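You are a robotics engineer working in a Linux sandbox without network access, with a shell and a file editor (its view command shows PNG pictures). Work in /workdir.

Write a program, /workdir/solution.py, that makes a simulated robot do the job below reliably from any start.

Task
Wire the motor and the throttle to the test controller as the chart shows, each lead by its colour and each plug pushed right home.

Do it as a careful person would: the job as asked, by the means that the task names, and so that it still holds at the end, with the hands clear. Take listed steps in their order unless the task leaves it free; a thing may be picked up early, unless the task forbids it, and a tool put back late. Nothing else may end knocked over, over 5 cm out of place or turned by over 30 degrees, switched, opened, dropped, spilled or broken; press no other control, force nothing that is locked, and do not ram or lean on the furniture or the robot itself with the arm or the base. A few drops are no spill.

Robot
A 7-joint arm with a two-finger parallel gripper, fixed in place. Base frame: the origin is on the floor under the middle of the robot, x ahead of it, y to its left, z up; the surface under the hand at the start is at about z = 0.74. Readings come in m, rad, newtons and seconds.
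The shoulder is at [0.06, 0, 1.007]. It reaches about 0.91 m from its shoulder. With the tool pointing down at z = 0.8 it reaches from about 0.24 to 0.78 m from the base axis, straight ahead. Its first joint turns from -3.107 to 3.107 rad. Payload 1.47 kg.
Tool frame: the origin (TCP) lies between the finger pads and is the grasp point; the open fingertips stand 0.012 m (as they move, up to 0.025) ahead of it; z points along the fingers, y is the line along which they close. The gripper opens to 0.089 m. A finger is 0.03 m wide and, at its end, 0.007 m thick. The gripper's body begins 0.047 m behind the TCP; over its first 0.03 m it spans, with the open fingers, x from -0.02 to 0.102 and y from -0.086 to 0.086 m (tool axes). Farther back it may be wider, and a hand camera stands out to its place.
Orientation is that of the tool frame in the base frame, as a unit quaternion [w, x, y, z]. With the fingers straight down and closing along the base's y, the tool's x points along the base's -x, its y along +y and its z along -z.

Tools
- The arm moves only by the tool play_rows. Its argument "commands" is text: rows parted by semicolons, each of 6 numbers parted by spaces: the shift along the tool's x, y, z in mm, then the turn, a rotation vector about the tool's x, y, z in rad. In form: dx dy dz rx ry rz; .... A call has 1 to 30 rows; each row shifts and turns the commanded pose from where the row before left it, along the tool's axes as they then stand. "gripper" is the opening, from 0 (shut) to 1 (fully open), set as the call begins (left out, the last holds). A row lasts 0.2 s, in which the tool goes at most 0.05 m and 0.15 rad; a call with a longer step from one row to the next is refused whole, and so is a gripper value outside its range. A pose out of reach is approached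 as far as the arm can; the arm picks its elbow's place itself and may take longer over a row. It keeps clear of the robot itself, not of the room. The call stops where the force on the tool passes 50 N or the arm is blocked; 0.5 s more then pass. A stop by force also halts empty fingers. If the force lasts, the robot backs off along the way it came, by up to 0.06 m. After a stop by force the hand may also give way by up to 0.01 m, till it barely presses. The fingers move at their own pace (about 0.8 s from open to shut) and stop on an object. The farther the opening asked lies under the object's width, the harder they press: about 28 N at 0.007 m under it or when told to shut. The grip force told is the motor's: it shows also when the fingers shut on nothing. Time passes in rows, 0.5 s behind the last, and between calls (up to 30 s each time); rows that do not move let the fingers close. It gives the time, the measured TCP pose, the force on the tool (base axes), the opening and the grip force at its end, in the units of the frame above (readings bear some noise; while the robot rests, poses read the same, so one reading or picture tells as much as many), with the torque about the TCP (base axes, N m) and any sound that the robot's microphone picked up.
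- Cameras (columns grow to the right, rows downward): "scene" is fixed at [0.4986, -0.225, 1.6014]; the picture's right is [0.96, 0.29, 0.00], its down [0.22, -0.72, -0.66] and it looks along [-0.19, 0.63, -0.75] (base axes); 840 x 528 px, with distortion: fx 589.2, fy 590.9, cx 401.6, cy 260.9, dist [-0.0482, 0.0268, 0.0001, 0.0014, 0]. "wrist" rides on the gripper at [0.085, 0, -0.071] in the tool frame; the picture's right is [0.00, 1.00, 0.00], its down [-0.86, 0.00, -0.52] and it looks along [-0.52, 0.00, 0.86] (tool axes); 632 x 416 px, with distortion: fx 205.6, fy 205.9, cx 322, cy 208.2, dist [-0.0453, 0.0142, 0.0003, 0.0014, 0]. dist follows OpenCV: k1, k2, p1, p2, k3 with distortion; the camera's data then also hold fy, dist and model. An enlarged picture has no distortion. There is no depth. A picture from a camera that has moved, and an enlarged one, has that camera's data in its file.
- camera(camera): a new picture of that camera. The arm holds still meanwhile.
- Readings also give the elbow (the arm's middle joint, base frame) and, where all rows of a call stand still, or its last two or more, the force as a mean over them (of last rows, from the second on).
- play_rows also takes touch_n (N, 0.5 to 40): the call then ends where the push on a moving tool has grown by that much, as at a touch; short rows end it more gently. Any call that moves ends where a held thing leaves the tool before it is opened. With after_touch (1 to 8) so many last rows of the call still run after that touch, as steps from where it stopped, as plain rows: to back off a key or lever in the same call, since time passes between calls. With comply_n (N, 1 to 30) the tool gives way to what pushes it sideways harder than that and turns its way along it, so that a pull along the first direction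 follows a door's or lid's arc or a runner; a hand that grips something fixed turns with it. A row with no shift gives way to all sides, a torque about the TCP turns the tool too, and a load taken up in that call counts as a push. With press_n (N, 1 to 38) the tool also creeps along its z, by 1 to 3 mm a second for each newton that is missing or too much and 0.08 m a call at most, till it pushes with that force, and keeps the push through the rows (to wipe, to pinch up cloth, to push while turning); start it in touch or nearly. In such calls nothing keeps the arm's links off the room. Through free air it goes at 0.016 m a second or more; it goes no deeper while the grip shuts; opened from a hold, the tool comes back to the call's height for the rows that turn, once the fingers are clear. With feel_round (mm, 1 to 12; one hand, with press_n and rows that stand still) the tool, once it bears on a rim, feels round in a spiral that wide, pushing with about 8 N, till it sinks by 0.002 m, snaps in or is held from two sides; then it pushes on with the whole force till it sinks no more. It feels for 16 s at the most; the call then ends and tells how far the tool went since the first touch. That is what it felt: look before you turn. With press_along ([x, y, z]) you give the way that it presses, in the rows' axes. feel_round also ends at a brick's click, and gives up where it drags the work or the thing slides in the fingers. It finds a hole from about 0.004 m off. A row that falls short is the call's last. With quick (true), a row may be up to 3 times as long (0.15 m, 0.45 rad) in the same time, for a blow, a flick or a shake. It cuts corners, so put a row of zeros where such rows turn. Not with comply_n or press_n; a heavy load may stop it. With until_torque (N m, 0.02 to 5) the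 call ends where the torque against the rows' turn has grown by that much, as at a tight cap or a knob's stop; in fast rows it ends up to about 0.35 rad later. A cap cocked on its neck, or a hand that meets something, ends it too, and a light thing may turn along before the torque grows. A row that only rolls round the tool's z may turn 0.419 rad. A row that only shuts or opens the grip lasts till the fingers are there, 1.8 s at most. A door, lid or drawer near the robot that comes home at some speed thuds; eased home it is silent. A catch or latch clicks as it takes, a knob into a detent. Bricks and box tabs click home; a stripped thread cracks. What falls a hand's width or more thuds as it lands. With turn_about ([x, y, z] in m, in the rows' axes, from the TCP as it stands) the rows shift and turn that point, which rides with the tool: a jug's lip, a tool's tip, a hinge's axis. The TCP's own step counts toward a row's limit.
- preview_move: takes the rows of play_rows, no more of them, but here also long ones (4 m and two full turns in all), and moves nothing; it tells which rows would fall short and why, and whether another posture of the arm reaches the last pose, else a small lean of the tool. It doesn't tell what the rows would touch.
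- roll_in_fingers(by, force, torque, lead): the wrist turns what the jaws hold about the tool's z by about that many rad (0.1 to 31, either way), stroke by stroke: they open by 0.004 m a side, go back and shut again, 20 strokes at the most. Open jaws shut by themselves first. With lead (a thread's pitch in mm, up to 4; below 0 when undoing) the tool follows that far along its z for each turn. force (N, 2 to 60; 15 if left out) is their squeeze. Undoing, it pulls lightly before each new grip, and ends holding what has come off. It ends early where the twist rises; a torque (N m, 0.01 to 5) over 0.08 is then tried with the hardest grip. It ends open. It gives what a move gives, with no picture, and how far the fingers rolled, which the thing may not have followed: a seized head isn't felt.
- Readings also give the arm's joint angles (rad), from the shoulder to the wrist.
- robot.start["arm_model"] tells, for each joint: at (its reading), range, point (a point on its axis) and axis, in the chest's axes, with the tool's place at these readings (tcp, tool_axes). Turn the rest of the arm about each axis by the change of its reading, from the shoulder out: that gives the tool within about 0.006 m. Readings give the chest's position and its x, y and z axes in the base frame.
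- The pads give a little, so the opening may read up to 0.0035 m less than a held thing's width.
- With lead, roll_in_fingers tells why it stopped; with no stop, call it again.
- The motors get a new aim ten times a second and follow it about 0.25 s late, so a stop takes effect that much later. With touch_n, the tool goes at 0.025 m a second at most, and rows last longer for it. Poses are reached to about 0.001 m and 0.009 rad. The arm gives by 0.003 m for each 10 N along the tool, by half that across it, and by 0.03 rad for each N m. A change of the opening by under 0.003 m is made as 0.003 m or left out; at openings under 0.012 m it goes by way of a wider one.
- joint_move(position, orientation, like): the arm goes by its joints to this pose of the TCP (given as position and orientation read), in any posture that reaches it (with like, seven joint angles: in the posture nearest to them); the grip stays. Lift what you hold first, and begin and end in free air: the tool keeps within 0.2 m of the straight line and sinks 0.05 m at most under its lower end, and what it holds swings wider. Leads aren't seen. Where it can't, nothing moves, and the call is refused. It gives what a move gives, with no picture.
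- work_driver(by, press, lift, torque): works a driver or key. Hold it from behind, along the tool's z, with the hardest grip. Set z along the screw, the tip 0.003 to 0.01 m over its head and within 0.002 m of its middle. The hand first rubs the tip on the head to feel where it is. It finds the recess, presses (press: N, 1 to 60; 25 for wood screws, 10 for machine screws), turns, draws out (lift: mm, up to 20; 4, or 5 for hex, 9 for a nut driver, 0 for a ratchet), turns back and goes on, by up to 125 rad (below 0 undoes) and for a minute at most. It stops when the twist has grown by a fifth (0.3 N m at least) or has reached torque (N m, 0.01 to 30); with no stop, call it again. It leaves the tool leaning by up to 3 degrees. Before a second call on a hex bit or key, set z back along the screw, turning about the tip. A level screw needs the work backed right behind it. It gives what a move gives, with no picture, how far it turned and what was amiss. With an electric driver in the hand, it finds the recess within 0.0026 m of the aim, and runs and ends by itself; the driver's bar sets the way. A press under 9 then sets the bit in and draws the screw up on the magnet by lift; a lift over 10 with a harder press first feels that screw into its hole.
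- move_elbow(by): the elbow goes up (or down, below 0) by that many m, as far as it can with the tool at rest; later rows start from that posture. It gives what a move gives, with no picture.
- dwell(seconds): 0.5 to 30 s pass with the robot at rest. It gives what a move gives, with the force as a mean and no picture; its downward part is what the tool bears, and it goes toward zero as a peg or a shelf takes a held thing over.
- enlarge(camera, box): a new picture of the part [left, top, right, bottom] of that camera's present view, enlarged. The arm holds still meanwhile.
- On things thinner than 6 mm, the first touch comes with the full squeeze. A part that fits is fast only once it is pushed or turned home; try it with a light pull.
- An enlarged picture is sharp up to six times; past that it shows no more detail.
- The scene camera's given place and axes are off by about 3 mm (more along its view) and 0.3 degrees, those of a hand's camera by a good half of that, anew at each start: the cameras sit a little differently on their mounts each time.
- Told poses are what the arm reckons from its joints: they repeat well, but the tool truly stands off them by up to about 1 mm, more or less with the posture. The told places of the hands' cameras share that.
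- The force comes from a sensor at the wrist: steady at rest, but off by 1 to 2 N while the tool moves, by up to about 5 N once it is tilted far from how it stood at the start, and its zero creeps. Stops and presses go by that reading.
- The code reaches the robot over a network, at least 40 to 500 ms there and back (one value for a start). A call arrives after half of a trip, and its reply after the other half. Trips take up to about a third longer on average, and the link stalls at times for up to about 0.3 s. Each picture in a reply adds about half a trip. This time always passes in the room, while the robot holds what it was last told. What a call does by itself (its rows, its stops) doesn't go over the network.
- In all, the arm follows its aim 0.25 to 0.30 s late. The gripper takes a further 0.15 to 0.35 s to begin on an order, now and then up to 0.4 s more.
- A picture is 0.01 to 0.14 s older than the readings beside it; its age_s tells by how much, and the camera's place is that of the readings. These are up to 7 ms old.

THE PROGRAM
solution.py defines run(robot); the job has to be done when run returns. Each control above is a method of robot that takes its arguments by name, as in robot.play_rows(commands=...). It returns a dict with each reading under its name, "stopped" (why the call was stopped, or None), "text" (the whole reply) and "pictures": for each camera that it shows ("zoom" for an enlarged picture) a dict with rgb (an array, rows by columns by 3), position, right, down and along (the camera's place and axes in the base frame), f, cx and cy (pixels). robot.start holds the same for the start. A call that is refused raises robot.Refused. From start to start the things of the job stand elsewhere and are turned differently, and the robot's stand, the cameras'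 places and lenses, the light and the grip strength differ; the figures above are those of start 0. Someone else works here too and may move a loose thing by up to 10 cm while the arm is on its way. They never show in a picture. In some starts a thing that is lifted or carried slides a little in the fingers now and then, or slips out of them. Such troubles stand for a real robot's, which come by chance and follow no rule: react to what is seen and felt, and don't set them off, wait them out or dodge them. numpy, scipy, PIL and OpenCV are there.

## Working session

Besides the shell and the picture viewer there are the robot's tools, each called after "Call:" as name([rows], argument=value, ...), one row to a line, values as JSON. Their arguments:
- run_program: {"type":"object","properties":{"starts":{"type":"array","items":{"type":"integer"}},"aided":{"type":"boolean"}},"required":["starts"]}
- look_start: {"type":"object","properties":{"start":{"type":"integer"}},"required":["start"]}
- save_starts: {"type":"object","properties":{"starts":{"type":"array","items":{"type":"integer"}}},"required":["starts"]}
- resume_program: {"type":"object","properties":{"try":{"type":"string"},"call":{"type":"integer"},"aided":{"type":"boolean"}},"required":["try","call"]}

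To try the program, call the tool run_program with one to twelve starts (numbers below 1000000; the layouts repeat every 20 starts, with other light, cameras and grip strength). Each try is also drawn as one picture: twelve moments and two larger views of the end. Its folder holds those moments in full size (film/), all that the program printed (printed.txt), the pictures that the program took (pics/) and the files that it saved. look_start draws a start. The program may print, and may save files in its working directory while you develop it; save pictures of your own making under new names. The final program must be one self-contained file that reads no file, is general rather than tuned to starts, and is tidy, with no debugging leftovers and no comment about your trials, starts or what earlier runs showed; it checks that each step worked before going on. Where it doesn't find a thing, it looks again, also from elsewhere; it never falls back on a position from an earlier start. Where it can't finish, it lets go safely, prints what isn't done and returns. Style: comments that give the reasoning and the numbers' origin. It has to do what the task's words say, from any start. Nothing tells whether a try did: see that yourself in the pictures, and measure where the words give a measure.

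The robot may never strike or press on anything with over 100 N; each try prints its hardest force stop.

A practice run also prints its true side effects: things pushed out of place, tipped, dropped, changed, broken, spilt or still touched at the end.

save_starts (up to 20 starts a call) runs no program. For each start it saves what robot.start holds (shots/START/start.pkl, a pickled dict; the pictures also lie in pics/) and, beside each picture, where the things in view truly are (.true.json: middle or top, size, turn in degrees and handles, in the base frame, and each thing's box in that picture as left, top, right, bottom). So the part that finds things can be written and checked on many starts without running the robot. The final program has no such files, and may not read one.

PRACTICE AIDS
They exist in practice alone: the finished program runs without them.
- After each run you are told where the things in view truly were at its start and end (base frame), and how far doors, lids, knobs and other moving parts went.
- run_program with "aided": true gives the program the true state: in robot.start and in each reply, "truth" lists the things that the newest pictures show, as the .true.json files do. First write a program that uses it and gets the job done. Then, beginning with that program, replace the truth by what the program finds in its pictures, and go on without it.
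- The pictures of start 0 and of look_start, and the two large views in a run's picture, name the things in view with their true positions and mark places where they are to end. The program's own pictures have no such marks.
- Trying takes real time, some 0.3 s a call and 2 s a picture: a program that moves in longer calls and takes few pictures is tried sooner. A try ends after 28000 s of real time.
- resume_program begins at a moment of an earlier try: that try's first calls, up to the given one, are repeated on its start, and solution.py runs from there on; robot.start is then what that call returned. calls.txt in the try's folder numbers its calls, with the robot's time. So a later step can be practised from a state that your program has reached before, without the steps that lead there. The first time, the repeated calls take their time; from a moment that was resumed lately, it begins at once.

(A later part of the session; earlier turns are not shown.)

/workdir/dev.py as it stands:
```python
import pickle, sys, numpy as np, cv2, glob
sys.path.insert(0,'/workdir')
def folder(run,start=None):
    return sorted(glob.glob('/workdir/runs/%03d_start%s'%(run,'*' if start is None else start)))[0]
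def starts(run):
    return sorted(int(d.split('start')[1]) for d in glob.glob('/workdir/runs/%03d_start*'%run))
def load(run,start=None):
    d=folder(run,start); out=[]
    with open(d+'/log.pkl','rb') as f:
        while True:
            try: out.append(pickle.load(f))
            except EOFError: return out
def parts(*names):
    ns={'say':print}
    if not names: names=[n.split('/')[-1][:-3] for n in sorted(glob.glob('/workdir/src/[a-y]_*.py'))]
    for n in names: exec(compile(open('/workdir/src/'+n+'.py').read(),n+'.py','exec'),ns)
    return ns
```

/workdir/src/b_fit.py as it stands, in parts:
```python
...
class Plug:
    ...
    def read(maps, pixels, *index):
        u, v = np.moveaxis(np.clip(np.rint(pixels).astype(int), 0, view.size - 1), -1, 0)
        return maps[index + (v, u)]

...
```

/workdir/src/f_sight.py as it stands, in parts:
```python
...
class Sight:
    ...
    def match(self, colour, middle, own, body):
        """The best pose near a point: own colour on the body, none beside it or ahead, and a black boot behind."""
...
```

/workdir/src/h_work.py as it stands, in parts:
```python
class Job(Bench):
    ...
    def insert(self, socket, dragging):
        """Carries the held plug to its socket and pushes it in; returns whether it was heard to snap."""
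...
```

```bash
cd /workdir && sed -n '/^#82 /,/^#130 /p' runs/008_start0/out.txt | cut -c1-520 | grep -v -E "^#[0-9]+ (enlarge|camera)" | sed 's/commands.: //' | head -48
```

```text
#82 t=134.1 {''6 rows', 'touch_n': 5} p=[0.1572, 0.6529, 0.8065] F=[0.0, 0.1, -0.4] T=[0.0, -0.03, -0.01] w=0.0148 g=27.5 J=[1.72, 0.69, -0.29, 1.68, -0.09, 0.53, 0.8]  (5.7s)
#83 t=135.1 {''2 rows'} p=[0.1572, 0.6531, 0.8069] F=[-0.1, 0.1, -0.3] T=[-0.01, -0.04, 0.0] w=0.0148 g=27.3 J=[1.72, 0.69, -0.29, 1.68, -0.09, 0.53, 0.8]  (1.2s)
#84 t=137.0 {''12 rows', 'touch_n': 4} p=[0.1603, 0.657, 0.8071] F=[0.0, 0.3, -0.4] T=[0.02, -0.01, 0.0] w=0.0148 g=27.8 J=[1.71, 0.7, -0.29, 1.66, -0.09, 0.54, 0.8] stopped in row 7: the force on the tool changed by as much as was asked; the commanded pose now lies on the row's line, as far along as the tool got (3.6s)
   > touch gap 7.9 
#85 t=154.2 {''2 rows', 'press_n': 26, 'press_along': [0.9388067067730089, -0.006537085197015272, 0.34438239478106963], 'feel_round': 4} p=[0.1643, 0.6596, 0.8059] F=[-3.0, -15.0, 8.4] T=[-0.21, -0.12, -0.27] w=0.0152 g=27.8 J=[1.65, 0.69, -0.24, 1.68, -0.07, 0.49, 0.78] mean force: [-5.53, -5.75, 1.43] | the tool went since the first touch: [0.003, 0.0013, -0.0014] (35.0s)
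   > pressed 26 gap 3.4  [  8.5 -12.7   8.4]
#86 t=156.4 {''8 rows', 'press_n': 38, 'press_along': [0.9402174753551122, -0.016233721793294457, 0.34018754432459314]} p=[0.1676, 0.6638, 0.8024] F=[-15.0, -41.4, 15.0] T=[-0.61, 0.08, -0.17] w=0.0152 g=27.5 J=[1.62, 0.72, -0.21, 1.61, -0.05, 0.55, 0.75] mean force: [-11.78, -34.29, 13.34] (5.0s)
   > pressed 38 gap -1.0  [ 18.7 -39.9  15. ]
#87 t=157.2 {''1 rows'} p=[0.1675, 0.6637, 0.8023] F=[-9.8, -28.6, 10.1] T=[-0.61, 0.1, -0.18] w=0.0152 g=27.9 J=[1.62, 0.72, -0.22, 1.62, -0.05, 0.54, 0.75]  (1.1s)
#88 t=158.1 {''1 rows'} p=[0.1675, 0.6634, 0.8021] F=[-5.5, -20.4, 6.6] T=[-0.48, 0.04, -0.14] w=0.0152 g=27.9 J=[1.63, 0.72, -0.22, 1.64, -0.06, 0.52, 0.76]  (1.8s)
#89 t=158.9 {''1 rows'} p=[0.1674, 0.6633, 0.802] F=[-3.3, -15.7, 4.8] T=[-0.39, 0.02, -0.13] w=0.0152 g=28.2 J=[1.63, 0.71, -0.23, 1.64, -0.06, 0.51, 0.76]  (1.0s)
#90 t=159.7 {''1 rows'} p=[0.1672, 0.6631, 0.8019] F=[-2.3, -12.4, 3.5] T=[-0.35, 0.0, -0.14] w=0.0152 g=28.2 J=[1.63, 0.71, -0.23, 1.65, -0.06, 0.5, 0.77]  (1.4s)
#91 t=161.7 {''1 rows', 'gripper': 0.30337078651685395} p=[0.1671, 0.6632, 0.802] F=[-0.2, 0.1, -0.2] T=[0.0, -0.02, -0.01] w=0.0272 g=0.0 J=[1.63, 0.71, -0.23, 1.65, -0.06, 0.51, 0.77] mean force: [-0.11, -0.14, -0.12] (2.7s)
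#92 t=162.9 {''3 rows'} p=[0.164, 0.6665, 0.8272] F=[-3.5, -2.5, -2.4] T=[-0.12, 0.02, 0.06] w=0.0272 g=0.0 J=[1.67, 0.69, -0.26, 1.61, -0.1, 0.6, 0.79]  (0.7s)
#93 t=165.4 {''9 rows', 'gripper': 0.30337078651685395} p=[0.122, 0.6183, 0.8366] F=[-0.3, 0.2, -0.2] T=[-0.01, -0.06, -0.03] w=0.0272 g=0.1 J=[1.77, 0.52, -0.28, 1.85, -0.21, 0.54, 0.93]  (1.7s)
#94 t=166.2 {''1 rows'} p=[0.1218, 0.6183, 0.8369] F=[-0.4, 0.0, -0.1] T=[0.01, -0.07, -0.03] w=0.0272 g=0.1 J=[1.77, 0.52, -0.28, 1.85, -0.21, 0.54, 0.93] mean force: [-0.31, 0.05, -0.2] (0.5s)
   > seated U [-4.   0.5 -0.5] 0.91 1.0
#96 t=167.8 {''4 rows', 'gripper': 0.22471910112359553} p=[0.1405, 0.6362, 0.8131] F=[-0.2, 0.0, -0.2] T=[0.01, -0.04, -0.01] w=0.0200 g=0.1 J=[1.78, 0.61, -0.33, 1.83, -0.27, 0.42, 0.99]  (1.1s)
#97 t=168.8 {''2 rows'} p=[0.1401, 0.6372, 0.8118] F=[-0.2, 0.0, -0.2] T=[0.01, -0.05, -0.01] w=0.0200 g=0.0 J=[1.78, 0.61, -0.32, 1.82, -0.27, 0.42, 0.99]  (0.7s)
#98 t=169.8 {''2 rows'} p=[0.1392, 0.6359, 0.8129] F=[-0.2, 0.2, 0.0] T=[-0.02, -0.03, -0.03] w=0.0200 g=0.0 J=[1.8, 0.61, -0.34, 1.83, -0.28, 0.42, 1.01]  (0.7s)
#99 t=170.8 {''2 rows'} p=[0.1402, 0.6375, 0.813] F=[-0.2, 0.1, -0.1] T=[0.0, -0.02, -0.02] w=0.0200 g=0.1 J=[1.78, 0.61, -0.32, 1.82, -0.27, 0.42, 0.99]  (0.7s)
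#100 t=173.0 {''8 rows', 'touch_n': 2.5} p=[0.1406, 0.6362, 0.7944] F=[-0.2, 0.2, -0.2] T=[-0.02, -0.04, -0.03] w=0.0200 g=0.2 J=[1.78, 0.65, -0.33, 1.83, -0.27, 0.39, 1.0]  (1.4s)
#101 t=174.2 {''1 rows', 'gripper': 0.10112359550561797} p=[0.1405, 0.6362, 0.7945] F=[-0.6, 0.3, 0.0] T=[-0.02, -0.05, -0.03] w=0.0080 g=0.6 J=[1.78, 0.65, -0.33, 1.83, -0.27, 0.39, 1.0] mean force: [-0.43, 0.2, -0.07] (1.8s)
#102 t=176.2 {''7 rows', 'touch_n': 4} p=[0.1423, 0.6378, 0.7945] F=[-0.8, -0.3, -0.1] T=[-0.01, -0.03, -0.01] w=0.0080 g=0.0 J=[1.77, 0.65, -0.32, 1.82, -0.27, 0.39, 0.99] stopped in row 7: the force on the tool changed by as much as was asked; the commanded pose now lies on the row's line, as far along as the tool got (3.9s)
#103 t=178.4 {''8 rows', 'press_n': 38, 'press_along': [0.907017559890596, 0.0008220695551373488, 0.4210919973732055]} p=[0.142, 0.6406, 0.7894] F=[-20.1, -33.3, 7.4] T=[-0.44, 0.16, -0.44] w=0.0096 g=3.6 J=[1.74, 0.68, -0.28, 1.77, -0.25, 0.45, 0.96] mean force: [-15.69, -26.13, 5.85] (4.5s)
   > pressed 38 gap None  [  9.3 -37.8   7.4]
#104 t=179.2 {''1 rows'} p=[0.142, 0.6403, 0.7892] F=[-14.9, -24.3, 3.9] T=[-0.37, 0.16, -0.31] w=0.0092 g=2.0 J=[1.75, 0.67, -0.29, 1.78, -0.25, 0.43, 0.97]  (1.5s)
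#105 t=180.0 {''1 rows'} p=[0.142, 0.6401, 0.7891] F=[-12.1, -16.3, 0.8] T=[-0.29, 0.13, -0.2] w=0.0092 g=1.3 J=[1.75, 0.67, -0.29, 1.78, -0.26, 0.42, 0.97]  (0.9s)
#106 t=180.8 {''1 rows'} p=[0.1416, 0.6399, 0.7888] F=[-10.0, -12.3, -0.9] T=[-0.23, 0.15, -0.14] w=0.0092 g=1.1 J=[1.75, 0.67, -0.29, 1.79, -0.26, 0.41, 0.97]  (0.8s)
#107 t=181.6 {''1 rows'} p=[0.1416, 0.6396, 0.7893] F=[-8.0, -8.9, -2.0] T=[-0.16, 0.17, -0.08] w=0.0088 g=1.5 J=[1.75, 0.67, -0.3, 1.8, -0.26, 0.41, 0.98]  (1.5s)
#108 t=183.7 {''1 rows', 'gripper': 0.22471910112359553} p=[0.1415, 0.639, 0.7902] F=[-0.2, 0.0, -0.3] T=[0.01, -0.04, -0.02] w=0.0204 g=0.0 J=[1.76, 0.66, -0.3, 1.8, -0.26, 0.41, 0.98] mean force: [-0.42, -0.45, 0.0] (3.9s)
#109 t=184.7 {''2 rows'} p=[0.147, 0.6423, 0.7942] F=[-0.1, -0.1, -0.2] T=[0.02, -0.03, -0.02] w=0.0204 g=0.0 J=[1.75, 0.66, -0.3, 1.79, -0.26, 0.4, 0.98]  (1.1s)
#110 t=185.9 {''3 rows'} p=[0.1473, 0.6418, 0.8298] F=[-0.2, 0.1, -0.3] T=[0.0, -0.04, -0.02] w=0.0204 g=0.0 J=[1.75, 0.59, -0.3, 1.79, -0.26, 0.47, 0.95]  (0.8s)
#111 t=187.6 {''5 rows', 'gripper': 0.30337078651685395} p=[0.1186, 0.6173, 0.8338] F=[0.0, 0.1, -0.1] T=[-0.01, -0.02, -0.01] w=0.0272 g=0.1 J=[1.76, 0.52, -0.26, 1.85, -0.23, 0.54, 0.95] mean force: [-0.12, -0.1, -0.12] (0.8s)
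#112 t=188.4 {''1 rows'} p=[0.1186, 0.6174, 0.8338] F=[0.0, 0.1, -0.2] T=[0.0, -0.02, -0.01] w=0.0272 g=0.1 J=[1.76, 0.52, -0.26, 1.85, -0.23, 0.54, 0.95] mean force: [-0.05, 0.13, -0.18] (0.4s)
   > seated U [-4.8  0.4 -0.4] 0.78 1.0
#114 t=190.0 {''4 rows', 'gripper': 0.22471910112359553} p=[0.1401, 0.636, 0.8128] F=[-0.1, -0.1, 0.0] T=[0.02, -0.03, 0.0] w=0.0204 g=0.1 J=[1.77, 0.6, -0.31, 1.83, -0.29, 0.42, 1.0]  (0.9s)
#115 t=191.0 {''2 rows'} p=[0.139, 0.6355, 0.8128] F=[-0.1, 0.0, 0.0] T=[0.0, -0.03, -0.01] w=0.0204 g=0.1 J=[1.78, 0.61, -0.31, 1.83, -0.29, 0.43, 1.01]  (0.6s)
#116 t=192.1 {''2 rows'} p=[0.1396, 0.636, 0.8128] F=[-0.2, 0.0, -0.1] T=[0.0, -0.03, -0.02] w=0.0204 g=0.1 J=[1.77, 0.61, -0.31, 1.83, -0.29, 0.43, 1.01]  (0.7s)
#117 t=194.3 {''8 rows', 'touch_n': 2.5} p=[0.1396, 0.6361, 0.7947] F=[-0.1, 0.1, -0.1] T=[-0.01, -0.02, -0.02] w=0.0204 g=0.0 J=[1.77, 0.64, -0.31, 1.83, -0.3, 0.39, 1.02]  (1.5s)
#118 t=195.5 {''1 rows', 'gripper': 0.10112359550561797} p=[0.1396, 0.6361, 0.7947] F=[-0.2, 0.1, -0.2] T=[0.0, -0.03, -0.02] w=0.0084 g=0.2 J=[1.77, 0.64, -0.31, 1.83, -0.3, 0.39, 1.02] mean force: [-0.19, 0.07, -0.13] (1.5s)
#119 t=197.4 {''7 rows', 'touch_n': 4} p=[0.141, 0.638, 0.7948] F=[-0.5, -0.6, -0.1] T=[0.0, -0.02, -0.02] w=0.0084 g=0.5 J=[1.76, 0.65, -0.31, 1.82, -0.3, 0.39, 1.01] stopped in row 6: the force on the tool changed by as much as was asked; the commanded pose now lies on the row's line, as far along as the tool got (3.0s)
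#120 t=199.6 {''8 rows', 'press_n': 38, 'press_along': [0.9062153544429534, 0.005012021347978896, 0.42278672047953414]} p=[0.1418, 0.6412, 0.783] F=[-20.6, -32.3, 0.0] T=[-0.4, 0.28, -0.46] w=0.0100 g=3.9 J=[1.72, 0.69, -0.26, 1.76, -0.26, 0.45, 0.97] mean force: [-15.28, -24.2, 0.83] (5.3s)
   > pressed 38 gap None  [  8.3 -37.4   0. ]
#121 t=200.4 {''1 rows'} p=[0.142, 0.6409, 0.7827] F=[-15.6, -21.2, -4.8] T=[-0.35, 0.24, -0.31] w=0.0092 g=1.7 J=[1.72, 0.68, -0.26, 1.77, -0.27, 0.43, 0.97]  (1.3s)
#122 t=201.2 {''1 rows'} p=[0.1416, 0.6405, 0.7835] F=[-13.1, -17.4, -5.3] T=[-0.29, 0.26, -0.23] w=0.0092 g=1.2 J=[1.72, 0.68, -0.27, 1.78, -0.27, 0.42, 0.98]  (1.4s)
#123 t=202.0 {''1 rows'} p=[0.1413, 0.6396, 0.7849] F=[-11.4, -15.3, -4.5] T=[-0.27, 0.25, -0.21] w=0.0088 g=1.2 J=[1.73, 0.67, -0.27, 1.78, -0.27, 0.41, 0.98]  (1.7s)
#124 t=202.8 {''1 rows'} p=[0.1412, 0.6392, 0.7861] F=[-9.4, -12.6, -4.2] T=[-0.24, 0.21, -0.18] w=0.0088 g=0.9 J=[1.74, 0.67, -0.28, 1.79, -0.28, 0.41, 0.99]  (1.6s)
```

```bash
cd /workdir && grep -h "feel_round" runs/008_start*/out.txt | sed -E 's/^(#[0-9]+) t=[0-9.]+ .*F=(\[[^]]*\]).*J=\[[^]]*\]/\1 \2/' | cut -c1-330 | head -50; ls runs/008_start0 runs/008_start0/pics | head -30
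```

```text
#49 [-4.0, -6.0, 0.4] mean force: [-5.97, -5.16, 0.34] | the tool went since the first touch: [0.0039, 0.0015, 0.0] (28.0s)
#85 [-3.0, -15.0, 8.4] mean force: [-5.53, -5.75, 1.43] | the tool went since the first touch: [0.003, 0.0013, -0.0014] (35.0s)
#158 [-0.7, 0.2, -0.4] mean force: [-6.14, -8.51, 2.14] | the tool went since the first touch: [0.0063, 0.0059, 0.0016] | heard: snap | stopped in row 2: it sank and bears again, or is held from two sides; the commanded pose is now the measured one (9.5s)
#191 [-7.0, -5.8, -0.5] mean force: [-6.23, -5.91, -0.08] | out of reach, approached as far as the arm can: row 2 (row 2: joint 1 at its end (1 is at the shoulder); short by 0.0 m and 0.0 rad) | the tool went since the first touch: [0.0046, 0.0051, 0.0007] | heard: snap (14.4s)
#259 [-0.6, -0.1, -1.1] mean force: [-5.79, -6.58, 1.5] | the tool went since the first touch: [0.004, 0.0054, 0.0008] | heard: snap | stopped in row 2: it sank and bears again, or is held from two sides; the commanded pose is now the measured one (16.2s)
#289 [-0.1, 1.0, -0.8] mean force: [-8.15, -8.47, 1.82] | the tool went since the first touch: [0.0045, 0.0051, 0.0013] | stopped in row 2: it sank and bears again, or is held from two sides; the commanded pose is now the measured one (15.1s)
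#327 [-0.2, -0.2, -0.6] mean force: [-8.48, -8.55, 2.99] | the tool went since the first touch: [0.0064, 0.0065, 0.0012] | heard: snap | stopped in row 2: it sank and bears again, or is held from two sides; the commanded pose is now the measured one (9.3s)
#360 [0.2, -0.6, -0.5] mean force: [-5.44, -6.33, 2.95] | the tool went since the first touch: [0.0046, 0.0049, 0.0007] | heard: snap | stopped in row 2: it sank and bears again, or is held from two sides; the commanded pose is now the measured one (9.3s)
#391 [-0.4, 0.0, -0.5] mean force: [-7.94, -5.95, 3.51] | the tool went since the first touch: [0.0036, 0.0037, 0.0005] | heard: snap | stopped in row 2: it sank and bears again, or is held from two sides; the commanded pose is now the measured one (6.9s)
#424 [-6.2, -7.7, 1.9] mean force: [-5.99, -5.04, -0.01] | the tool went since the first touch: [0.0032, 0.0004, 0.0007] (33.0s)
#509 [-8.9, -7.9, 7.5] mean force: [-6.15, -4.77, 0.19] | the tool went since the first touch: [0.0022, 0.0015, 0.0011] (42.5s)
#50 [-0.4, 0.0, 0.9] mean force: [-7.58, -7.14, 3.8] | the tool went since the first touch: [0.0048, 0.0052, 0.0013] | heard: snap | stopped in row 2: it sank and bears again, or is held from two sides; the commanded pose is now the measured one (6.3s)
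#83 [-7.4, -3.8, 3.9] mean force: [-5.73, -4.67, 1.32] | the tool went since the first touch: [0.0034, 0.0023, 0.0019] (33.4s)
#144 [-0.2, -1.1, 0.5] mean force: [-6.47, -6.99, 3.56] | the tool went since the first touch: [0.0055, 0.0056, 0.0013] | heard: snap | stopped in row 2: it sank and bears again, or is held from two sides; the commanded pose is now the measured one (8.8s)
#51 [-0.5, -0.1, -0.5] mean force: [-7.32, -5.37, 2.48] | the tool went since the first touch: [0.005, 0.0039, 0.001] | heard: snap | stopped in row 2: it sank and bears again, or is held from two sides; the commanded pose is now the measured one (14.0s)
#97 [-0.1, -0.6, -0.7] mean force: [-5.32, -6.74, 1.49] | the tool went since the first touch: [0.0049, 0.0056, 0.0018] | heard: snap | stopped in row 2: it sank and bears again, or is held from two sides; the commanded pose is now the measured one (19.1s)
#126 [-6.5, -6.1, 3.1] mean force: [-5.47, -4.95, 1.11] | the tool went since the first touch: [0.0029, 0.0004, 0.0002] (38.9s)
#164 [-4.4, -4.6, 8.1] mean force: [-5.6, -5.4, 0.84] | the tool went since the first touch: [0.002, 0.0008, -0.0015] (34.5s)
#242 [0.5, 1.0, -0.1] mean force: [-8.56, -8.53, 3.08] | the tool went since the first touch: [0.0051, 0.0057, 0.0045] | stopped in row 2: it sank and bears again, or is held from two sides; the commanded pose is now the measured one (15.9s)
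#276 [-0.1, 0.5, 0.4] mean force: [-5.94, -7.23, 3.03] | out of reach, approached as far as the arm can: row 2 (row 2: joint 1 at its end (1 is at the shoulder); short by 0.0 m and 0.0 rad) | the tool went since the first touch: [0.004, 0.0046, 0.001] | stops so far: 1, the hardest at 59 N | stopped in row 2: it sank and bears a
#52 [-0.6, 0.8, -0.1] mean force: [-9.49, 0.05, 1.12] | the tool went since the first touch: [0.0073, -0.0006, 0.0048] | stopped in row 2: it sank and bears again, or is held from two sides; the commanded pose is now the measured one (21.8s)
#90 [-1.1, 0.7, -0.3] mean force: [-8.47, 1.21, 1.31] | the tool went since the first touch: [0.0086, -0.0001, 0.0022] | heard: snap | stopped in row 2: it sank and bears again, or is held from two sides; the commanded pose is now the measured one (18.8s)
#120 [0.0, 0.9, -1.2] mean force: [-13.02, -1.31, 2.86] | the tool went since the first touch: [0.0093, 0.0008, 0.0029] | heard: snap | stopped in row 2: it sank and bears again, or is held from two sides; the commanded pose is now the measured one (12.0s)
#251 [-0.6, 0.8, -0.6] mean force: [-10.46, -0.12, 2.63] | the tool went since the first touch: [0.009, -0.0006, 0.0027] | heard: snap | stops so far: 3, the hardest at 73 N | stopped in row 2: it sank and bears again, or is held from two sides; the commanded pose is now the measured one (17.8s)
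#309 [-1.4, 0.1, 0.7] mean force: [-10.39, 0.24, 3.27] | the tool went since the first touch: [0.0074, 0.0001, 0.0015] | heard: snap | stops so far: 3, the hardest at 73 N | stopped in row 2: it sank and bears again, or is held from two sides; the commanded pose is now the measured one (8.4s)
#339 [-1.2, 0.3, -0.6] mean force: [-14.33, -0.13, 3.01] | the tool went since the first touch: [0.0104, 0.0002, -0.0001] | heard: snap | stops so far: 3, the hardest at 73 N | stopped in row 2: it sank and bears again, or is held from two sides; the commanded pose is now the measured one (13.5s)
#371 [-1.8, 0.0, 0.2] mean force: [-9.56, -0.19, 2.27] | the tool went since the first touch: [0.0086, 0.0006, 0.0008] | heard: snap | stops so far: 3, the hardest at 73 N | stopped in row 2: it sank and bears again, or is held from two sides; the commanded pose is now the measured one (6.8s)
#404 [-2.7, -0.2, 0.5] mean force: [-11.23, 0.38, 2.53] | the tool went since the first touch: [0.0096, -0.0001, 0.0012] | heard: snap | stops so far: 3, the hardest at 73 N | stopped in row 2: it sank and bears again, or is held from two sides; the commanded pose is now the measured one (6.1s)
#459 [-0.4, -0.1, -0.5] mean force: [-8.82, -0.2, 1.03] | the tool went since the first touch: [0.0059, -0.0005, 0.0028] | stops so far: 3, the hardest at 73 N | stopped in row 2: it sank and bears again, or is held from two sides; the commanded pose is now the measured one (28.0s)
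#544 [0.5, -0.6, 0.5] mean force: [-9.12, -2.22, 1.81] | the tool went since the first touch: [0.0066, 0.0003, 0.0012] | heard: snap | stops so far: 3, the hardest at 73 N | stopped in row 2: it sank and bears again, or is held from two sides; the commanded pose is now the measured one (10.1s)
#707 [-1.0, -0.7, 0.4] mean force: [-11.49, -1.15, 2.33] | the tool went since the first touch: [0.0093, 0.0009, 0.0018] | heard: snap | stops so far: 3, the hardest at 73 N | stopped in row 2: it sank and bears again, or is held from two sides; the commanded pose is now the measured one (11.6s)
#51 [0.0, -0.4, -0.2] mean force: [-6.32, -5.9, 2.02] | the tool went since the first touch: [0.0045, 0.0039, 0.0011] | heard: snap | stopped in row 2: it sank and bears again, or is held from two sides; the commanded pose is now the measured one (10.2s)
#84 [-0.1, -0.3, -0.5] mean force: [-6.18, -6.52, 1.54] | the tool went since the first touch: [0.0065, 0.0057, 0.0028] | stopped in row 2: it sank and bears again, or is held from two sides; the commanded pose is now the measured one (23.1s)
#120 [1.8, 1.1, -1.3] mean force: [-5.14, -7.14, 3.1] | the tool went since the first touch: [0.0054, 0.0057, 0.0009] | heard: snap | stopped in row 2: it sank and bears again, or is held from two sides; the commanded pose is now the measured one (8.4s)
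#150 [0.5, -0.9, 0.1] mean force: [-5.68, -7.53, 3.46] | the tool went since the first touch: [0.0066, 0.0056, 0.003] | heard: snap | stopped in row 2: it sank and bears again, or is held from two sides; the commanded pose is now the measured one (9.8s)
#184 [0.6, -0.7, -0.3] mean force: [-6.94, -8.32, 2.92] | the tool went since the first touch: [0.0065, 0.0059, 0.0011] | heard: snap | stopped in row 2: it sank and bears again, or is held from two sides; the commanded pose is now the measured one (10.5s)
#243 [-0.1, -0.3, -0.1] mean force: [-8.0, -7.3, 3.24] | the tool went since the first touch: [0.0068, 0.0066, 0.0011] | heard: snap | stopped in row 2: it sank and bears again, or is held from two sides; the commanded pose is now the measured one (8.3s)
#276 [-0.1, 0.0, -0.4] mean force: [-7.21, -5.7, 3.1] | the tool went since the first touch: [0.0048, 0.0041, 0.0014] | stopped in row 2: it sank and bears again, or is held from two sides; the commanded pose is now the measured one (7.0s)
#314 [-0.3, -0.7, -0.7] mean force: [-6.16, -4.92, 0.31] | the tool went since the first touch: [0.0073, 0.0087, 0.0048] | stopped in row 2: it sank and bears again, or is held from two sides; the commanded pose is now the measured one (16.0s)
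#354 [-0.5, 0.0, -0.3] mean force: [-7.46, -6.68, 3.24] | the tool went since the first touch: [0.0072, 0.0072, 0.003] | heard: snap | stopped in row 2: it sank and bears again, or is held from two sides; the commanded pose is now the measured one (11.5s)
#387 [-0.3, 0.5, -1.5] mean force: [-6.6, -6.61, 2.17] | the tool went since the first touch: [0.007, 0.0073, 0.0056] | heard: snap | stopped in row 2: it sank and bears again, or is held from two sides; the commanded pose is now the measured one (13.1s)
runs/008_start0:
calls.txt
film
film.png
log.pkl
out.txt
pics
printed.txt
solution.py

runs/008_start0/pics:
000_scene.json
000_scene.png
000_wrist.json
000_wrist.png
006_zoom.json
006_zoom.png
009_wrist.json
009_wrist.png
013_zoom.json
013_zoom.png
016_zoom.json
016_zoom.png
020_zoom.json
020_zoom.png
023_zoom.json
023_zoom.png
027_zoom.json
027_zoom.png
030_zoom.json
```

```bash
cd /workdir && cat > tmp/k1.py <<'E'
import sys; sys.path.insert(0,'/workdir')
from dev import *
from scipy.spatial.transform import Rotation as Ro
from scipy.optimize import nnls, least_squares
np.set_printoptions(precision=3,suppress=True,linewidth=150)
def R(o): w,x,y,z=o['orientation']; return Ro.from_quat([x,y,z,w]).as_matrix()
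def jac(model,q,chest,tcp):
    Rm=np.eye(3); t=np.zeros(3); cols=[]
    for j,qq in zip(model['joints'],q):
        p=Rm@np.array(j['point'])+t; a=Rm@np.array(j['axis'])
        cols.append(np.r_[np.cross(a,tcp-chest-p),a])
        Q=Ro.from_rotvec(a*(qq-j['at'])).as_matrix(); Rm=Q@Rm; t=Q@(t-p)+p
    return np.array(cols).T
data=[]
for s in starts(8):
    L=load(8,s); st=L[0][2]; model=st['arm_model']
    if s==0: print(model, st['chest position'])
    prev=None
    for name,kw,o in L[1:]:
        if name=='play_rows' and isinstance(o,dict):
            if prev is not None and list(kw)==['commands'] and ';' not in kw['commands'] and np.linalg.norm(prev['wrist_force'])>8 and not o['stopped']:
                row=np.array(kw['commands'].split(),float)
                dc=np.r_[R(prev)@row[:3]/1000,0,0,0]
                dm=np.r_[np.array(o['position'])-prev['position'],Ro.from_matrix(R(o)@R(prev).T).as_rotvec()]
                dw=np.r_[o['wrist_force'],o['torque']]-np.r_[prev['wrist_force'],prev['torque']]
                J=jac(model,o['joint angles'],np.array(o['chest position']),np.array(o['position']))
                data.append((s,dc,dm,dw,J,R(o),np.array(o['joint angles'])-prev['joint angles']))
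            prev=o
    del L
pickle.dump(data,open('tmp/k1.pkl','wb'))
print(len(data))
W=np.array([1,1,1,.1,.1,.1])
A=np.vstack([ (d[4]*(d[4].T@d[3]))*W[:,None] for d in data]); b=np.concatenate([(d[2]-d[1])*W for d in data])
c,res=nnls(A,b); print('K',1/np.maximum(c,1e-9),np.sqrt(np.mean((A@c-b)**2))*1000,np.sqrt(np.mean(b**2))*1000)
for d in data[:14]:
    print(d[0],((d[2]-d[1])*1000).round(1),((d[4]*c)@d[4].T@d[3]*1000).round(1),d[3].round(1))
E
python3 tmp/k1.py
```

```text
{'at': [1.23203, 0.10594, 0.0082, 1.66435, -0.00105, 1.37131, -1.90136], 'range': [[-3.05433, 3.05433], [-2.02458, 2.05949], [-3.05433, 3.05433], [-0.05236, 3.15905], [-3.05433, 3.05433], [-1.65806, 3.10669], [-3.05433, 3.05433]], 'point': [[0.06, 0.0, 0.0], [0.06, 0.0, 0.0], [0.0703, 0.0292, 0.2914], [0.0872, 0.0786, 0.2858], [0.2012, 0.4107, 0.2939], [0.2012, 0.4107, 0.2939], [0.2259, 0.4826, 0.1969]], 'axis': [[0.0, 0.0, 1.0], [-0.9432, 0.3323, 0.0], [0.0352, 0.0998, 0.9944], [-0.9459, 0.3246, 0.0009], [0.318, 0.9272, -0.1982], [-0.9459, 0.3243, -0.0002], [0.0002, -0.0001, -1.0]], 'slides': [False, False, False, False, False, False, False], 'tcp': [0.2259, 0.4825, 0.0471], 'tool_axes': [[-1.0, -0.0003, -0.0002], [-0.0003, 1.0, -0.0001], [0.0002, -0.0001, -1.0]]} [-0.0, -0.0001, 1.0069]Traceback (most recent call last):
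  File "/workdir/tmp/k1.py", line 26, in <module>
    J=jac(model,o['joint angles'],np.array(o['chest position']),np.array(o['position']))
  File "/workdir/tmp/k1.py", line 9, in jac
    for j,qq in zip(model['joints'],q):
                    ~~~~~^^^^^^^^^^
KeyError: 'joints'
```

```bash
cd /workdir && python3 - <<'E'
s=open('tmp/k1.py').read()
s=s.replace("""    for j,qq in zip(model['joints'],q):
        p=Rm@np.array(j['point'])+t; a=Rm@np.array(j['axis'])""","""    for at,pt,ax,qq in zip(model['at'],model['point'],model['axis'],q):
        p=Rm@np.array(pt)+t; a=Rm@np.array(ax)""").replace("qq-j['at']","qq-at").replace("    if s==0: print(model, st['chest position'])\n","")
open('tmp/k1.py','w').write(s)
E
python3 tmp/k1.py
```

```text
77
K [4.258e+02 5.893e+02 1.000e+09 9.576e+02 1.759e+02 2.421e+02 8.442e+01] 0.838280097329077 1.4178889624872835
0 [ 3.8  3.8 -0.1  4.4 -0.3  0.2] [ 2.5  2.6  2.1 10.4 -4.7 -1. ] [ 7.5 11.5 -5.8 -0.1  0.1  0.1]
0 [ 2.4  2.3 -0.2  8.9 -5.1 -1.1] [ 1.6  1.9  1.6  7.7 -3.3 -0.8] [ 4.6  7.3 -3.7  0.1 -0.   0. ]
0 [ 1.5  1.4 -0.1  3.3 -2.9 -0.1] [ 1.1  0.9  0.8  3.8 -1.9 -0.3] [ 2.8  3.8 -2.1  0.1 -0.   0. ]
0 [ 1.1  1.1 -0.1  2.4 -1.2  1.9] [ 0.6  0.2  0.4  1.4 -0.9 -0.3] [ 1.2  1.  -0.5  0.  -0.   0. ]
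0 [ 3.9  3.9 -0.1  3.6 -2.8 -1.9] [ 3.2  2.3  1.8 10.1 -1.7 -2.5] [ 5.2 12.8 -4.9  0.   0.  -0. ]
0 [ 2.7  2.4 -0.2  9.8 -2.4 -1.2] [ 3.   1.3  1.   6.3 -1.6 -2.1] [ 4.3  8.2 -3.5  0.1 -0.1  0. ]
0 [ 1.6  1.6 -0.1  5.1 -2.2  0.2] [ 1.4  0.9  0.8  4.2 -0.7 -1.1] [ 2.2  4.7 -1.8  0.1 -0.   0. ]
0 [ 1.   1.  -0.1  2.9 -0.9 -1.7] [ 0.5  0.7  0.5  2.8 -0.3 -0.2] [ 1.   3.3 -1.3  0.  -0.  -0. ]
0 [ 3.8  3.5 -0.2  5.5 -2.  -1.3] [ 3.3  1.4  1.2  5.7 -0.8 -1.6] [ 5.2  9.  -3.5  0.1  0.   0.1]
0 [ 2.7  2.5 -0.1  7.1 -1.7  1.6] [ 1.1  1.7  1.3  5.9 -0.4  1.4] [ 2.8  8.  -3.1  0.1 -0.   0.1]
0 [ 1.5  1.7 -0.3  4.4 -0.3  0.6] [ 1.2  0.7  0.5  2.6 -0.2 -0.6] [ 2.1  4.  -1.7  0.1  0.   0.1]
0 [ 1.5  1.2  0.5  4.4 -0.3  0.6] [ 1.2  0.7  0.7  2.9 -0.1 -0.7] [ 2.   3.4 -1.1  0.1  0.   0.1]
0 [ 4.   3.5 -0.3  6.9 -1.3  0.8] [ 2.7  1.9  1.2  6.7 -0.8  0.1] [ 5.  11.1 -4.8  0.1 -0.   0.2]
0 [ 2.1  2.1  0.8  6.9 -1.3  0.8] [ 1.5  1.1  1.5  4.4 -0.1 -0.7] [ 2.5  3.8 -0.5  0.1  0.   0.1]
```

```bash
cd /workdir && cat > tmp/k2.py <<'E'
import pickle, numpy as np
from scipy.optimize import nnls
np.set_printoptions(precision=3,suppress=True,linewidth=150)
data=pickle.load(open('tmp/k1.pkl','rb'))
W=np.array([1,1,1,.1,.1,.1])
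def basis(d):
    s,dc,dm,dw,J,R,dq=d
    B=[J[:,k]*(J[:,k]@dw) for k in range(7)]
    for k in range(3): B.append(np.r_[R[:,k]*(R[:,k]@dw[:3]),0,0,0])
    B.append(np.r_[0,0,0,dw[3:]])
    return np.array(B).T
good=[d for d in data if np.linalg.norm(d[3][:3])>3]
for it in range(3):
    A=np.vstack([basis(d)*W[:,None] for d in good]); b=np.concatenate([(d[2]-d[1])*W for d in good])
    c,res=nnls(A,b); r=np.linalg.norm((A@c-b).reshape(-1,6),axis=1)
    print(len(good),'K',1/np.maximum(c[:7],1e-9),'cart mm/N',c[7:]*1000,np.sqrt(np.mean((A@c-b)**2))*1000)
    good=[d for d,x in zip(good,r) if x<2.5*np.median(r)]
for d in good[::3]:
    print(d[0],((d[2]-d[1])*1000).round(1),(basis(d)@c*1000).round(1),d[3].round(1))
E
python3 tmp/k2.py
```

```text
69 K [2.269e+03 1.000e+09 1.125e+03 1.037e+03 5.612e+02 6.290e+02 1.000e+09] cart mm/N [ 0.233  0.     0.322 11.892] 0.29723810803400963
68 K [2.241e+03 1.000e+09 1.107e+03 1.050e+03 5.215e+02 6.072e+02 1.000e+09] cart mm/N [ 0.228  0.     0.322 11.853] 0.28321257479623135
68 K [2.241e+03 1.000e+09 1.107e+03 1.050e+03 5.215e+02 6.072e+02 1.000e+09] cart mm/N [ 0.228  0.     0.322 11.853] 0.28321257479623135
0 [ 3.8  3.8 -0.1  4.4 -0.3  0.2] [ 3.9  4.1 -0.3  5.1 -2.5 -0.4] [ 7.5 11.5 -5.8 -0.1  0.1  0.1]
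0 [ 3.9  3.9 -0.1  3.6 -2.8 -1.9] [ 3.8  3.9 -0.1  6.  -1.7 -1.1] [ 5.2 12.8 -4.9  0.   0.  -0. ]
0 [ 1.   1.  -0.1  2.9 -0.9 -1.7] [ 0.8  1.  -0.   2.1 -0.6 -0.1] [ 1.   3.3 -1.3  0.  -0.  -0. ]
0 [ 1.5  1.7 -0.3  4.4 -0.3  0.6] [ 1.5  1.3 -0.1  2.5 -0.3  0.2] [ 2.1  4.  -1.7  0.1  0.   0.1]
0 [ 2.1  2.1  0.8  6.9 -1.3  0.8] [ 1.7  1.5  0.5  3.1 -0.6  0.2] [ 2.5  3.8 -0.5  0.1  0.   0.1]
0 [2.5 2.5 0.  0.  0.  0. ] [ 2.4  2.2 -0.2  3.9 -3.6  1.1] [ 4.4  6.4 -3.5  0.  -0.1  0.1]
0 [ 3.6  3.5 -0.1  4.3 -0.8  2.9] [ 2.9  2.8 -0.4  2.4 -2.2 -0.7] [ 6.2  7.9 -4.3 -0.1 -0.   0. ]
0 [ 1.   1.  -0.1  1.2 -3.8  1.4] [ 1.5  1.  -0.1  2.  -1.5 -0.7] [ 3.   2.7 -1.7  0.  -0.1  0. ]
0 [ 1.8  1.8 -0.3  3.5 -3.2  0.8] [ 1.7  1.5  0.2  3.6 -1.4 -0.3] [ 2.6  4.4 -1.6  0.1 -0.   0. ]
2 [ 2.6 -0.1 -0.   1.8 -2.   2.2] [ 2.4  0.  -0.2  1.9 -3.   0.2] [ 5.3  2.3 -2.5  0.  -0.1  0.1]
2 [ 2.3 -0.  -0.1  2.1 -4.   0.1] [ 1.8 -0.2 -0.1  0.2 -3.4 -0.1] [ 4.   0.2 -1.4  0.  -0.1  0. ]
2 [ 3.8 -0.2 -0.1  2.8 -8.2 -3.5] [ 4.1 -0.4  0.1  2.  -4.  -1.8] [ 7.8  2.5 -1.   0.1 -0.   0.1]
5 [3.8 3.8 0.  1.8 0.8 0.2] [ 3.9  3.4  0.1 -0.9  2.   0.9] [ 8.2 10.4 -4.1 -0.5  0.5  0.2]
5 [1.  1.  0.  1.1 2.6 0.2] [ 1.9  1.7  0.1  3.6 -1.7 -0.2] [ 3.7  4.7 -2.2  0.1  0.   0. ]
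5 [ 1.4  1.4 -0.1  1.6 -3.9  0.5] [ 1.7  1.7 -0.4  1.7 -3.4 -0.1] [ 5.   3.6 -3.1  0.  -0.1 -0. ]
5 [  2.3   2.6  -0.2   0.1 -10.7  -0.8] [ 3.2  2.7 -0.   1.  -7.2 -0.8] [10.2  4.2 -3.8 -0.1 -0.2 -0.1]
11 [ 2.6  2.5 -0.2  7.9 -3.5  1.4] [ 2.2  2.2 -0.3  5.  -1.8  0.2] [ 3.8  6.8 -3.4  0.2 -0.1  0.1]
19 [ 3.4  3.4 -0.1  3.3 -2.9 -0.1] [ 3.3  3.4  0.4  3.2 -4.5 -0.6] [ 8.6  7.9 -3.4 -0.   0.  -0. ]
19 [ 0.7  0.7 -0.1  4.1 -4.8 -0.3] [ 0.9  1.   0.1  1.7 -1.9 -0.1] [ 2.4  2.3 -1.1  0.  -0.  -0. ]
19 [ 1.7  1.7 -0.2  5.1 -2.1  0.4] [ 1.7  2.  -0.4  3.  -1.8  0.5] [ 4.   5.7 -3.2  0.  -0.   0. ]
19 [ 1.4  1.   1.9  6.2 -3.8 -1.5] [ 1.4  1.6  1.   3.3 -1.6  0.1] [2.8 3.2 0.4 0.  0.  0. ]
19 [ 1.3  1.3  0.   2.6 -1.1  0.2] [ 1.   1.   0.1  1.3 -1.2  0.2] [ 1.9  3.5 -0.8  0.  -0.   0. ]
19 [ 1.3  1.4  0.3  4.5 -0.7  1.4] [ 1.8  1.2 -0.   2.1 -1.7 -0.2] [ 3.5  4.2 -1.2  0.1 -0.   0. ]
```

```bash
cd /workdir && cat > tmp/k3.py <<'E'
import re,sys,numpy as np
import matplotlib; matplotlib.use('Agg'); import matplotlib.pyplot as plt
run=int(sys.argv[1]); ss=sys.argv[2:]
fig,ax=plt.subplots(len(ss),1,figsize=(14,2.2*len(ss)))
for a,s in zip(ax,ss):
    rows=[]
    for l in open('runs/%03d_start%s/out.txt'%(run,s)):
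        m=re.match(r'#(\d+) t=.* p=\[(.*?)\].* J=\[(.*?)\]',l)
        if m: rows.append([int(m[1])]+eval('['+m[2]+']')+eval('['+m[3]+']'))
    r=np.array(rows)
    for k,n in ((0,'J1'),(2,'J3'),(4,'J5'),(5,'J6')): a.plot(r[:,0],r[:,4+k],label=n,lw=1)
    a.plot(r[:,0],(r[:,3]-.74)*10,'k',lw=.5); a.set_title(s,fontsize=8); a.grid()
ax[0].legend(); plt.tight_layout(); plt.savefig('tmp/k3.png',dpi=80)
E
python3 tmp/k3.py 8 0 2 5 11 19
```

```text
Traceback (most recent call last):
  File "/workdir/tmp/k3.py", line 2, in <module>
    import matplotlib; matplotlib.use('Agg'); import matplotlib.pyplot as plt
    ^^^^^^^^^^^^^^^^^
ModuleNotFoundError: No module named 'matplotlib'
```

View /workdir/tmp/k3.png

```text
The path /workdir/tmp/k3.png does not exist. Please provide a valid path.
```

```bash
cd /workdir && cat > tmp/k3.py <<'E'
import re,sys,numpy as np,cv2
run=int(sys.argv[1]); ss=sys.argv[2:]; out=[]
for s in ss:
    rows=[]
    for l in open('runs/%03d_start%s/out.txt'%(run,s)):
        m=re.match(r'#(\d+) t=.* p=\[(.*?)\].* J=\[(.*?)\]',l)
        if m: rows.append([int(m[1])]+eval('['+m[2]+']')+eval('['+m[3]+']'))
    r=np.array(rows); im=np.full((190,1200,3),255,np.uint8)
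    for v in range(-3,4): cv2.line(im,(0,95-v*30),(1200,95-v*30),(150,)*3 if v==0 else (225,)*3,1)
    for n in range(0,800,100): cv2.putText(im,str(n),(int(n*1.5),186),0,.35,(0,0,0))
    for y,c in ((r[:,4],(255,0,0)),(r[:,6],(0,0,255)),(r[:,8],(0,160,0)),(r[:,9],(0,160,255)),(-3+(r[:,3]-.74)*5,(0,0,0))):
        cv2.polylines(im,[np.c_[r[:,0]*1.5,95-y*30].astype(np.int32)],False,c,1)
    cv2.putText(im,s+' J1 blue J3 red J5 green J6 orange',(5,14),0,.45,(0,0,0)); out.append(im)
cv2.imwrite('tmp/k3.png',np.vstack(out))
E
python3 tmp/k3.py 8 0 2 5 11 19
```

```text
(no output)
```

View /workdir/tmp/k3.png

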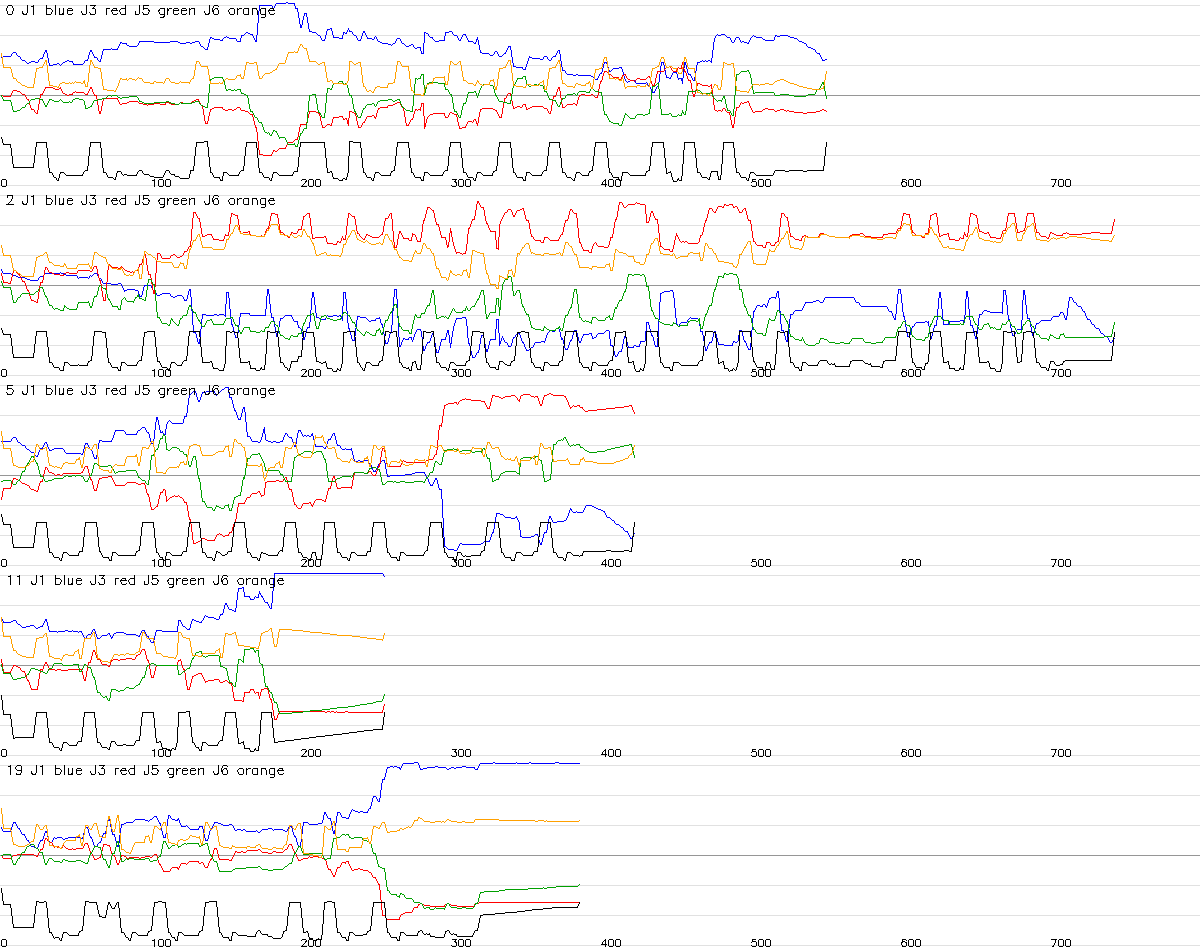

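```bash
cd /workdir && sed -n '/^#193 /,/^#203 /p' runs/008_start2/out.txt | cut -c1-560 | sed 's/commands.: //' ; grep -n "passed its limit" runs/008_start2/out.txt | cut -c1-60; cat runs/008_start2/printed.txt | head -20
```

```text
#193 t=370.7 {''1 rows', 'gripper': 0.0} p=[0.4686, 0.1545, 0.7733] F=[0.1, 0.5, 0.3] T=[-0.06, 0.03, 0.0] w=0.0147 g=28.2 J=[-1.02, 1.57, 1.59, 2.42, -1.81, 1.62, 1.73] mean force: [0.09, 0.31, 0.33] (2.8s)
   > width 0.0147 crowded True height 0.0039
#194 t=374.1 {''7 rows', 'touch_n': 5} p=[0.4684, 0.1541, 0.829] F=[-0.3, 0.7, -0.5] T=[-0.09, 0.04, 0.0] w=0.0147 g=27.8 J=[-1.02, 1.52, 1.74, 2.4, -1.67, 1.69, 1.71]  (9.4s)
#195 enlarge {'camera': 'wrist', 'box': [259, 195, 386, 278]} 
   > held [ 0.   0.2 -1.5] [0.2 0.7 0. ] 0.54 0.67
#196 t=379.2 {''10 rows', 'touch_n': 5} p=[0.4884, 0.1109, 0.8268] F=[0.1, 3.5, -1.4] T=[-0.02, 0.1, 0.05] w=0.0032 g=27.6 J=[-1.21, 1.6, 1.73, 2.44, -1.72, 1.6, 1.23] stopped in row 6: the held thing left the tool; the commanded pose is now the measured one (15.7s)
   > TROUBLE the blue plug slipped out of the fingers
#197 t=380.9 {''1 rows', 'gripper': 0.30337078651685395} p=[0.4889, 0.1096, 0.8277] F=[0.2, 0.4, 0.0] T=[-0.04, 0.06, -0.01] w=0.0273 g=0.6 J=[-1.21, 1.6, 1.73, 2.44, -1.72, 1.6, 1.23] mean force: [0.04, 1.58, -0.58] (4.2s)
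#198 t=382.2 {''2 rows'} p=[0.4889, 0.1096, 0.8301] F=[0.0, 0.8, 0.0] T=[-0.09, 0.04, -0.02] w=0.0273 g=0.3 J=[-1.2, 1.59, 1.74, 2.43, -1.71, 1.61, 1.23]  (2.7s)
#199 t=385.1 {''14 rows', 'gripper': 1.0} p=[0.4773, 0.0407, 0.8646] F=[8.1, 10.8, -10.7] T=[-0.34, -0.18, -0.43] w=0.0888 g=0.0 J=[-1.43, 1.6, 1.85, 2.51, -1.63, 1.64, 1.09] stops so far: 1, the hardest at 73 N | stopped in row 5: the force on the tool passed its limit at 73 N (the readings are from after the stop); the commanded pose is now the measured one (7.0s)
#200 t=387.3 {''11 rows', 'gripper': 1.0} p=[0.4774, 0.036, 0.8629] F=[8.3, 11.9, -10.7] T=[-0.33, -0.21, -0.46] w=0.0888 g=0.2 J=[-1.46, 1.6, 1.84, 2.52, -1.63, 1.62, 1.08] stops so far: 2, the hardest at 73 N | stopped in row 3: the force on the tool passed its limit at 67 N (the readings are from after the stop); the commanded pose is now the measured one (5.6s)
   > TROUBLE the hand didn't get where it was sent (stopped in row 3: the force on the tool passed its limit at 67 N (the readings are from after the stop); the commanded pose is now the measured one)
#201 t=389.1 {''11 rows', 'gripper': 1.0} p=[0.4762, 0.0333, 0.864] F=[9.0, 13.5, -10.8] T=[-0.34, -0.16, -0.49] w=0.0888 g=0.0 J=[-1.47, 1.59, 1.84, 2.53, -1.63, 1.61, 1.08] stops so far: 3, the hardest at 73 N | stopped in row 3: the force on the tool passed its limit at 61 N (the readings are from after the stop); the commanded pose is now the measured one (4.5s)
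#202 t=392.2 {''11 rows', 'gripper': 1.0} p=[0.4351, -0.1878, 1.0284] F=[0.2, 0.6, 0.0] T=[-0.07, 0.04, -0.01] w=0.0888 g=0.0 J=[-1.83, 1.61, 2.27, 2.22, -1.27, 1.86, 0.44] mean force: [-0.02, 0.13, 0.18] | heard: pop | stops so far: 3, the hardest at 73 N (5.0s)
#203 t=393.4 {''1 rows'} p=[0.4351, -0.1877, 1.0284] F=[0.2, 0.4, 0.1] T=[-0.04, 0.05, 0.0] w=0.0888 g=0.1 J=[-1.83, 1.61, 2.27, 2.22, -1.27, 1.86, 0.44] mean force: [0.13, 0.44, -0.05] | stops so far: 3, the hardest at 73 N (0.7s)
246:#199 t=385.1 {'commands': '14 rows', 'gripper': 1.0} p=[
247:#200 t=387.3 {'commands': '11 rows', 'gripper': 1.0} p=[
248:   > TROUBLE the hand didn't get where it was sent (stop
249:#201 t=389.1 {'commands': '11 rows', 'gripper': 1.0} p=[
Trying again: the fingers didn't close on the blue cord alone.
Trying again: the blue plug slipped out of the fingers.
Trying again: the hand didn't get where it was sent (stopped in row 3: the force on the tool passed its limit at 67 N (the readings are from after the stop); the commanded pose is now the measured one).
Trying again: the yellow plug isn't home in A.
Trying again: the yellow plug slipped out of the fingers.
Trying again: the fingers didn't close on the yellow cord alone.
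Trying again: neither the yellow plug nor its cord can be taken.
All ten plugs are home.
```

```bash
cd /workdir && ls runs/008_start2/pics | grep png | awk -F_ '$1>=185 && $1<=215' ; ls runs/008_start2/film; sed -n 185,205p runs/008_start2/calls.txt | cut -c1-100
```

```text
185_zoom.png
189_zoom.png
192_zoom.png
195_zoom.png
199_zoom.png
215_zoom.png
00_0s.png
01_47s.png
02_81s.png
03_150s.png
04_223s.png
05_354s.png
06_492s.png
07_713s.png
08_838s.png
09_1032s.png
10_1209s.png
11_1453s.png
185 355.5 s play_rows
186 356.0 s enlarge
187 360.6 s play_rows
188 361.7 s play_rows
189 362.1 s enlarge
190 365.1 s play_rows
191 366.5 s play_rows
192 369.0 s play_rows
193 370.7 s play_rows
194 374.1 s play_rows
195 374.5 s enlarge
196 379.2 s play_rows
197 380.9 s play_rows
198 382.2 s play_rows
199 385.1 s play_rows
200 387.3 s play_rows
201 389.1 s play_rows
202 392.2 s play_rows
203 393.4 s play_rows
204 393.8 s enlarge
205 397.7 s play_rows
```

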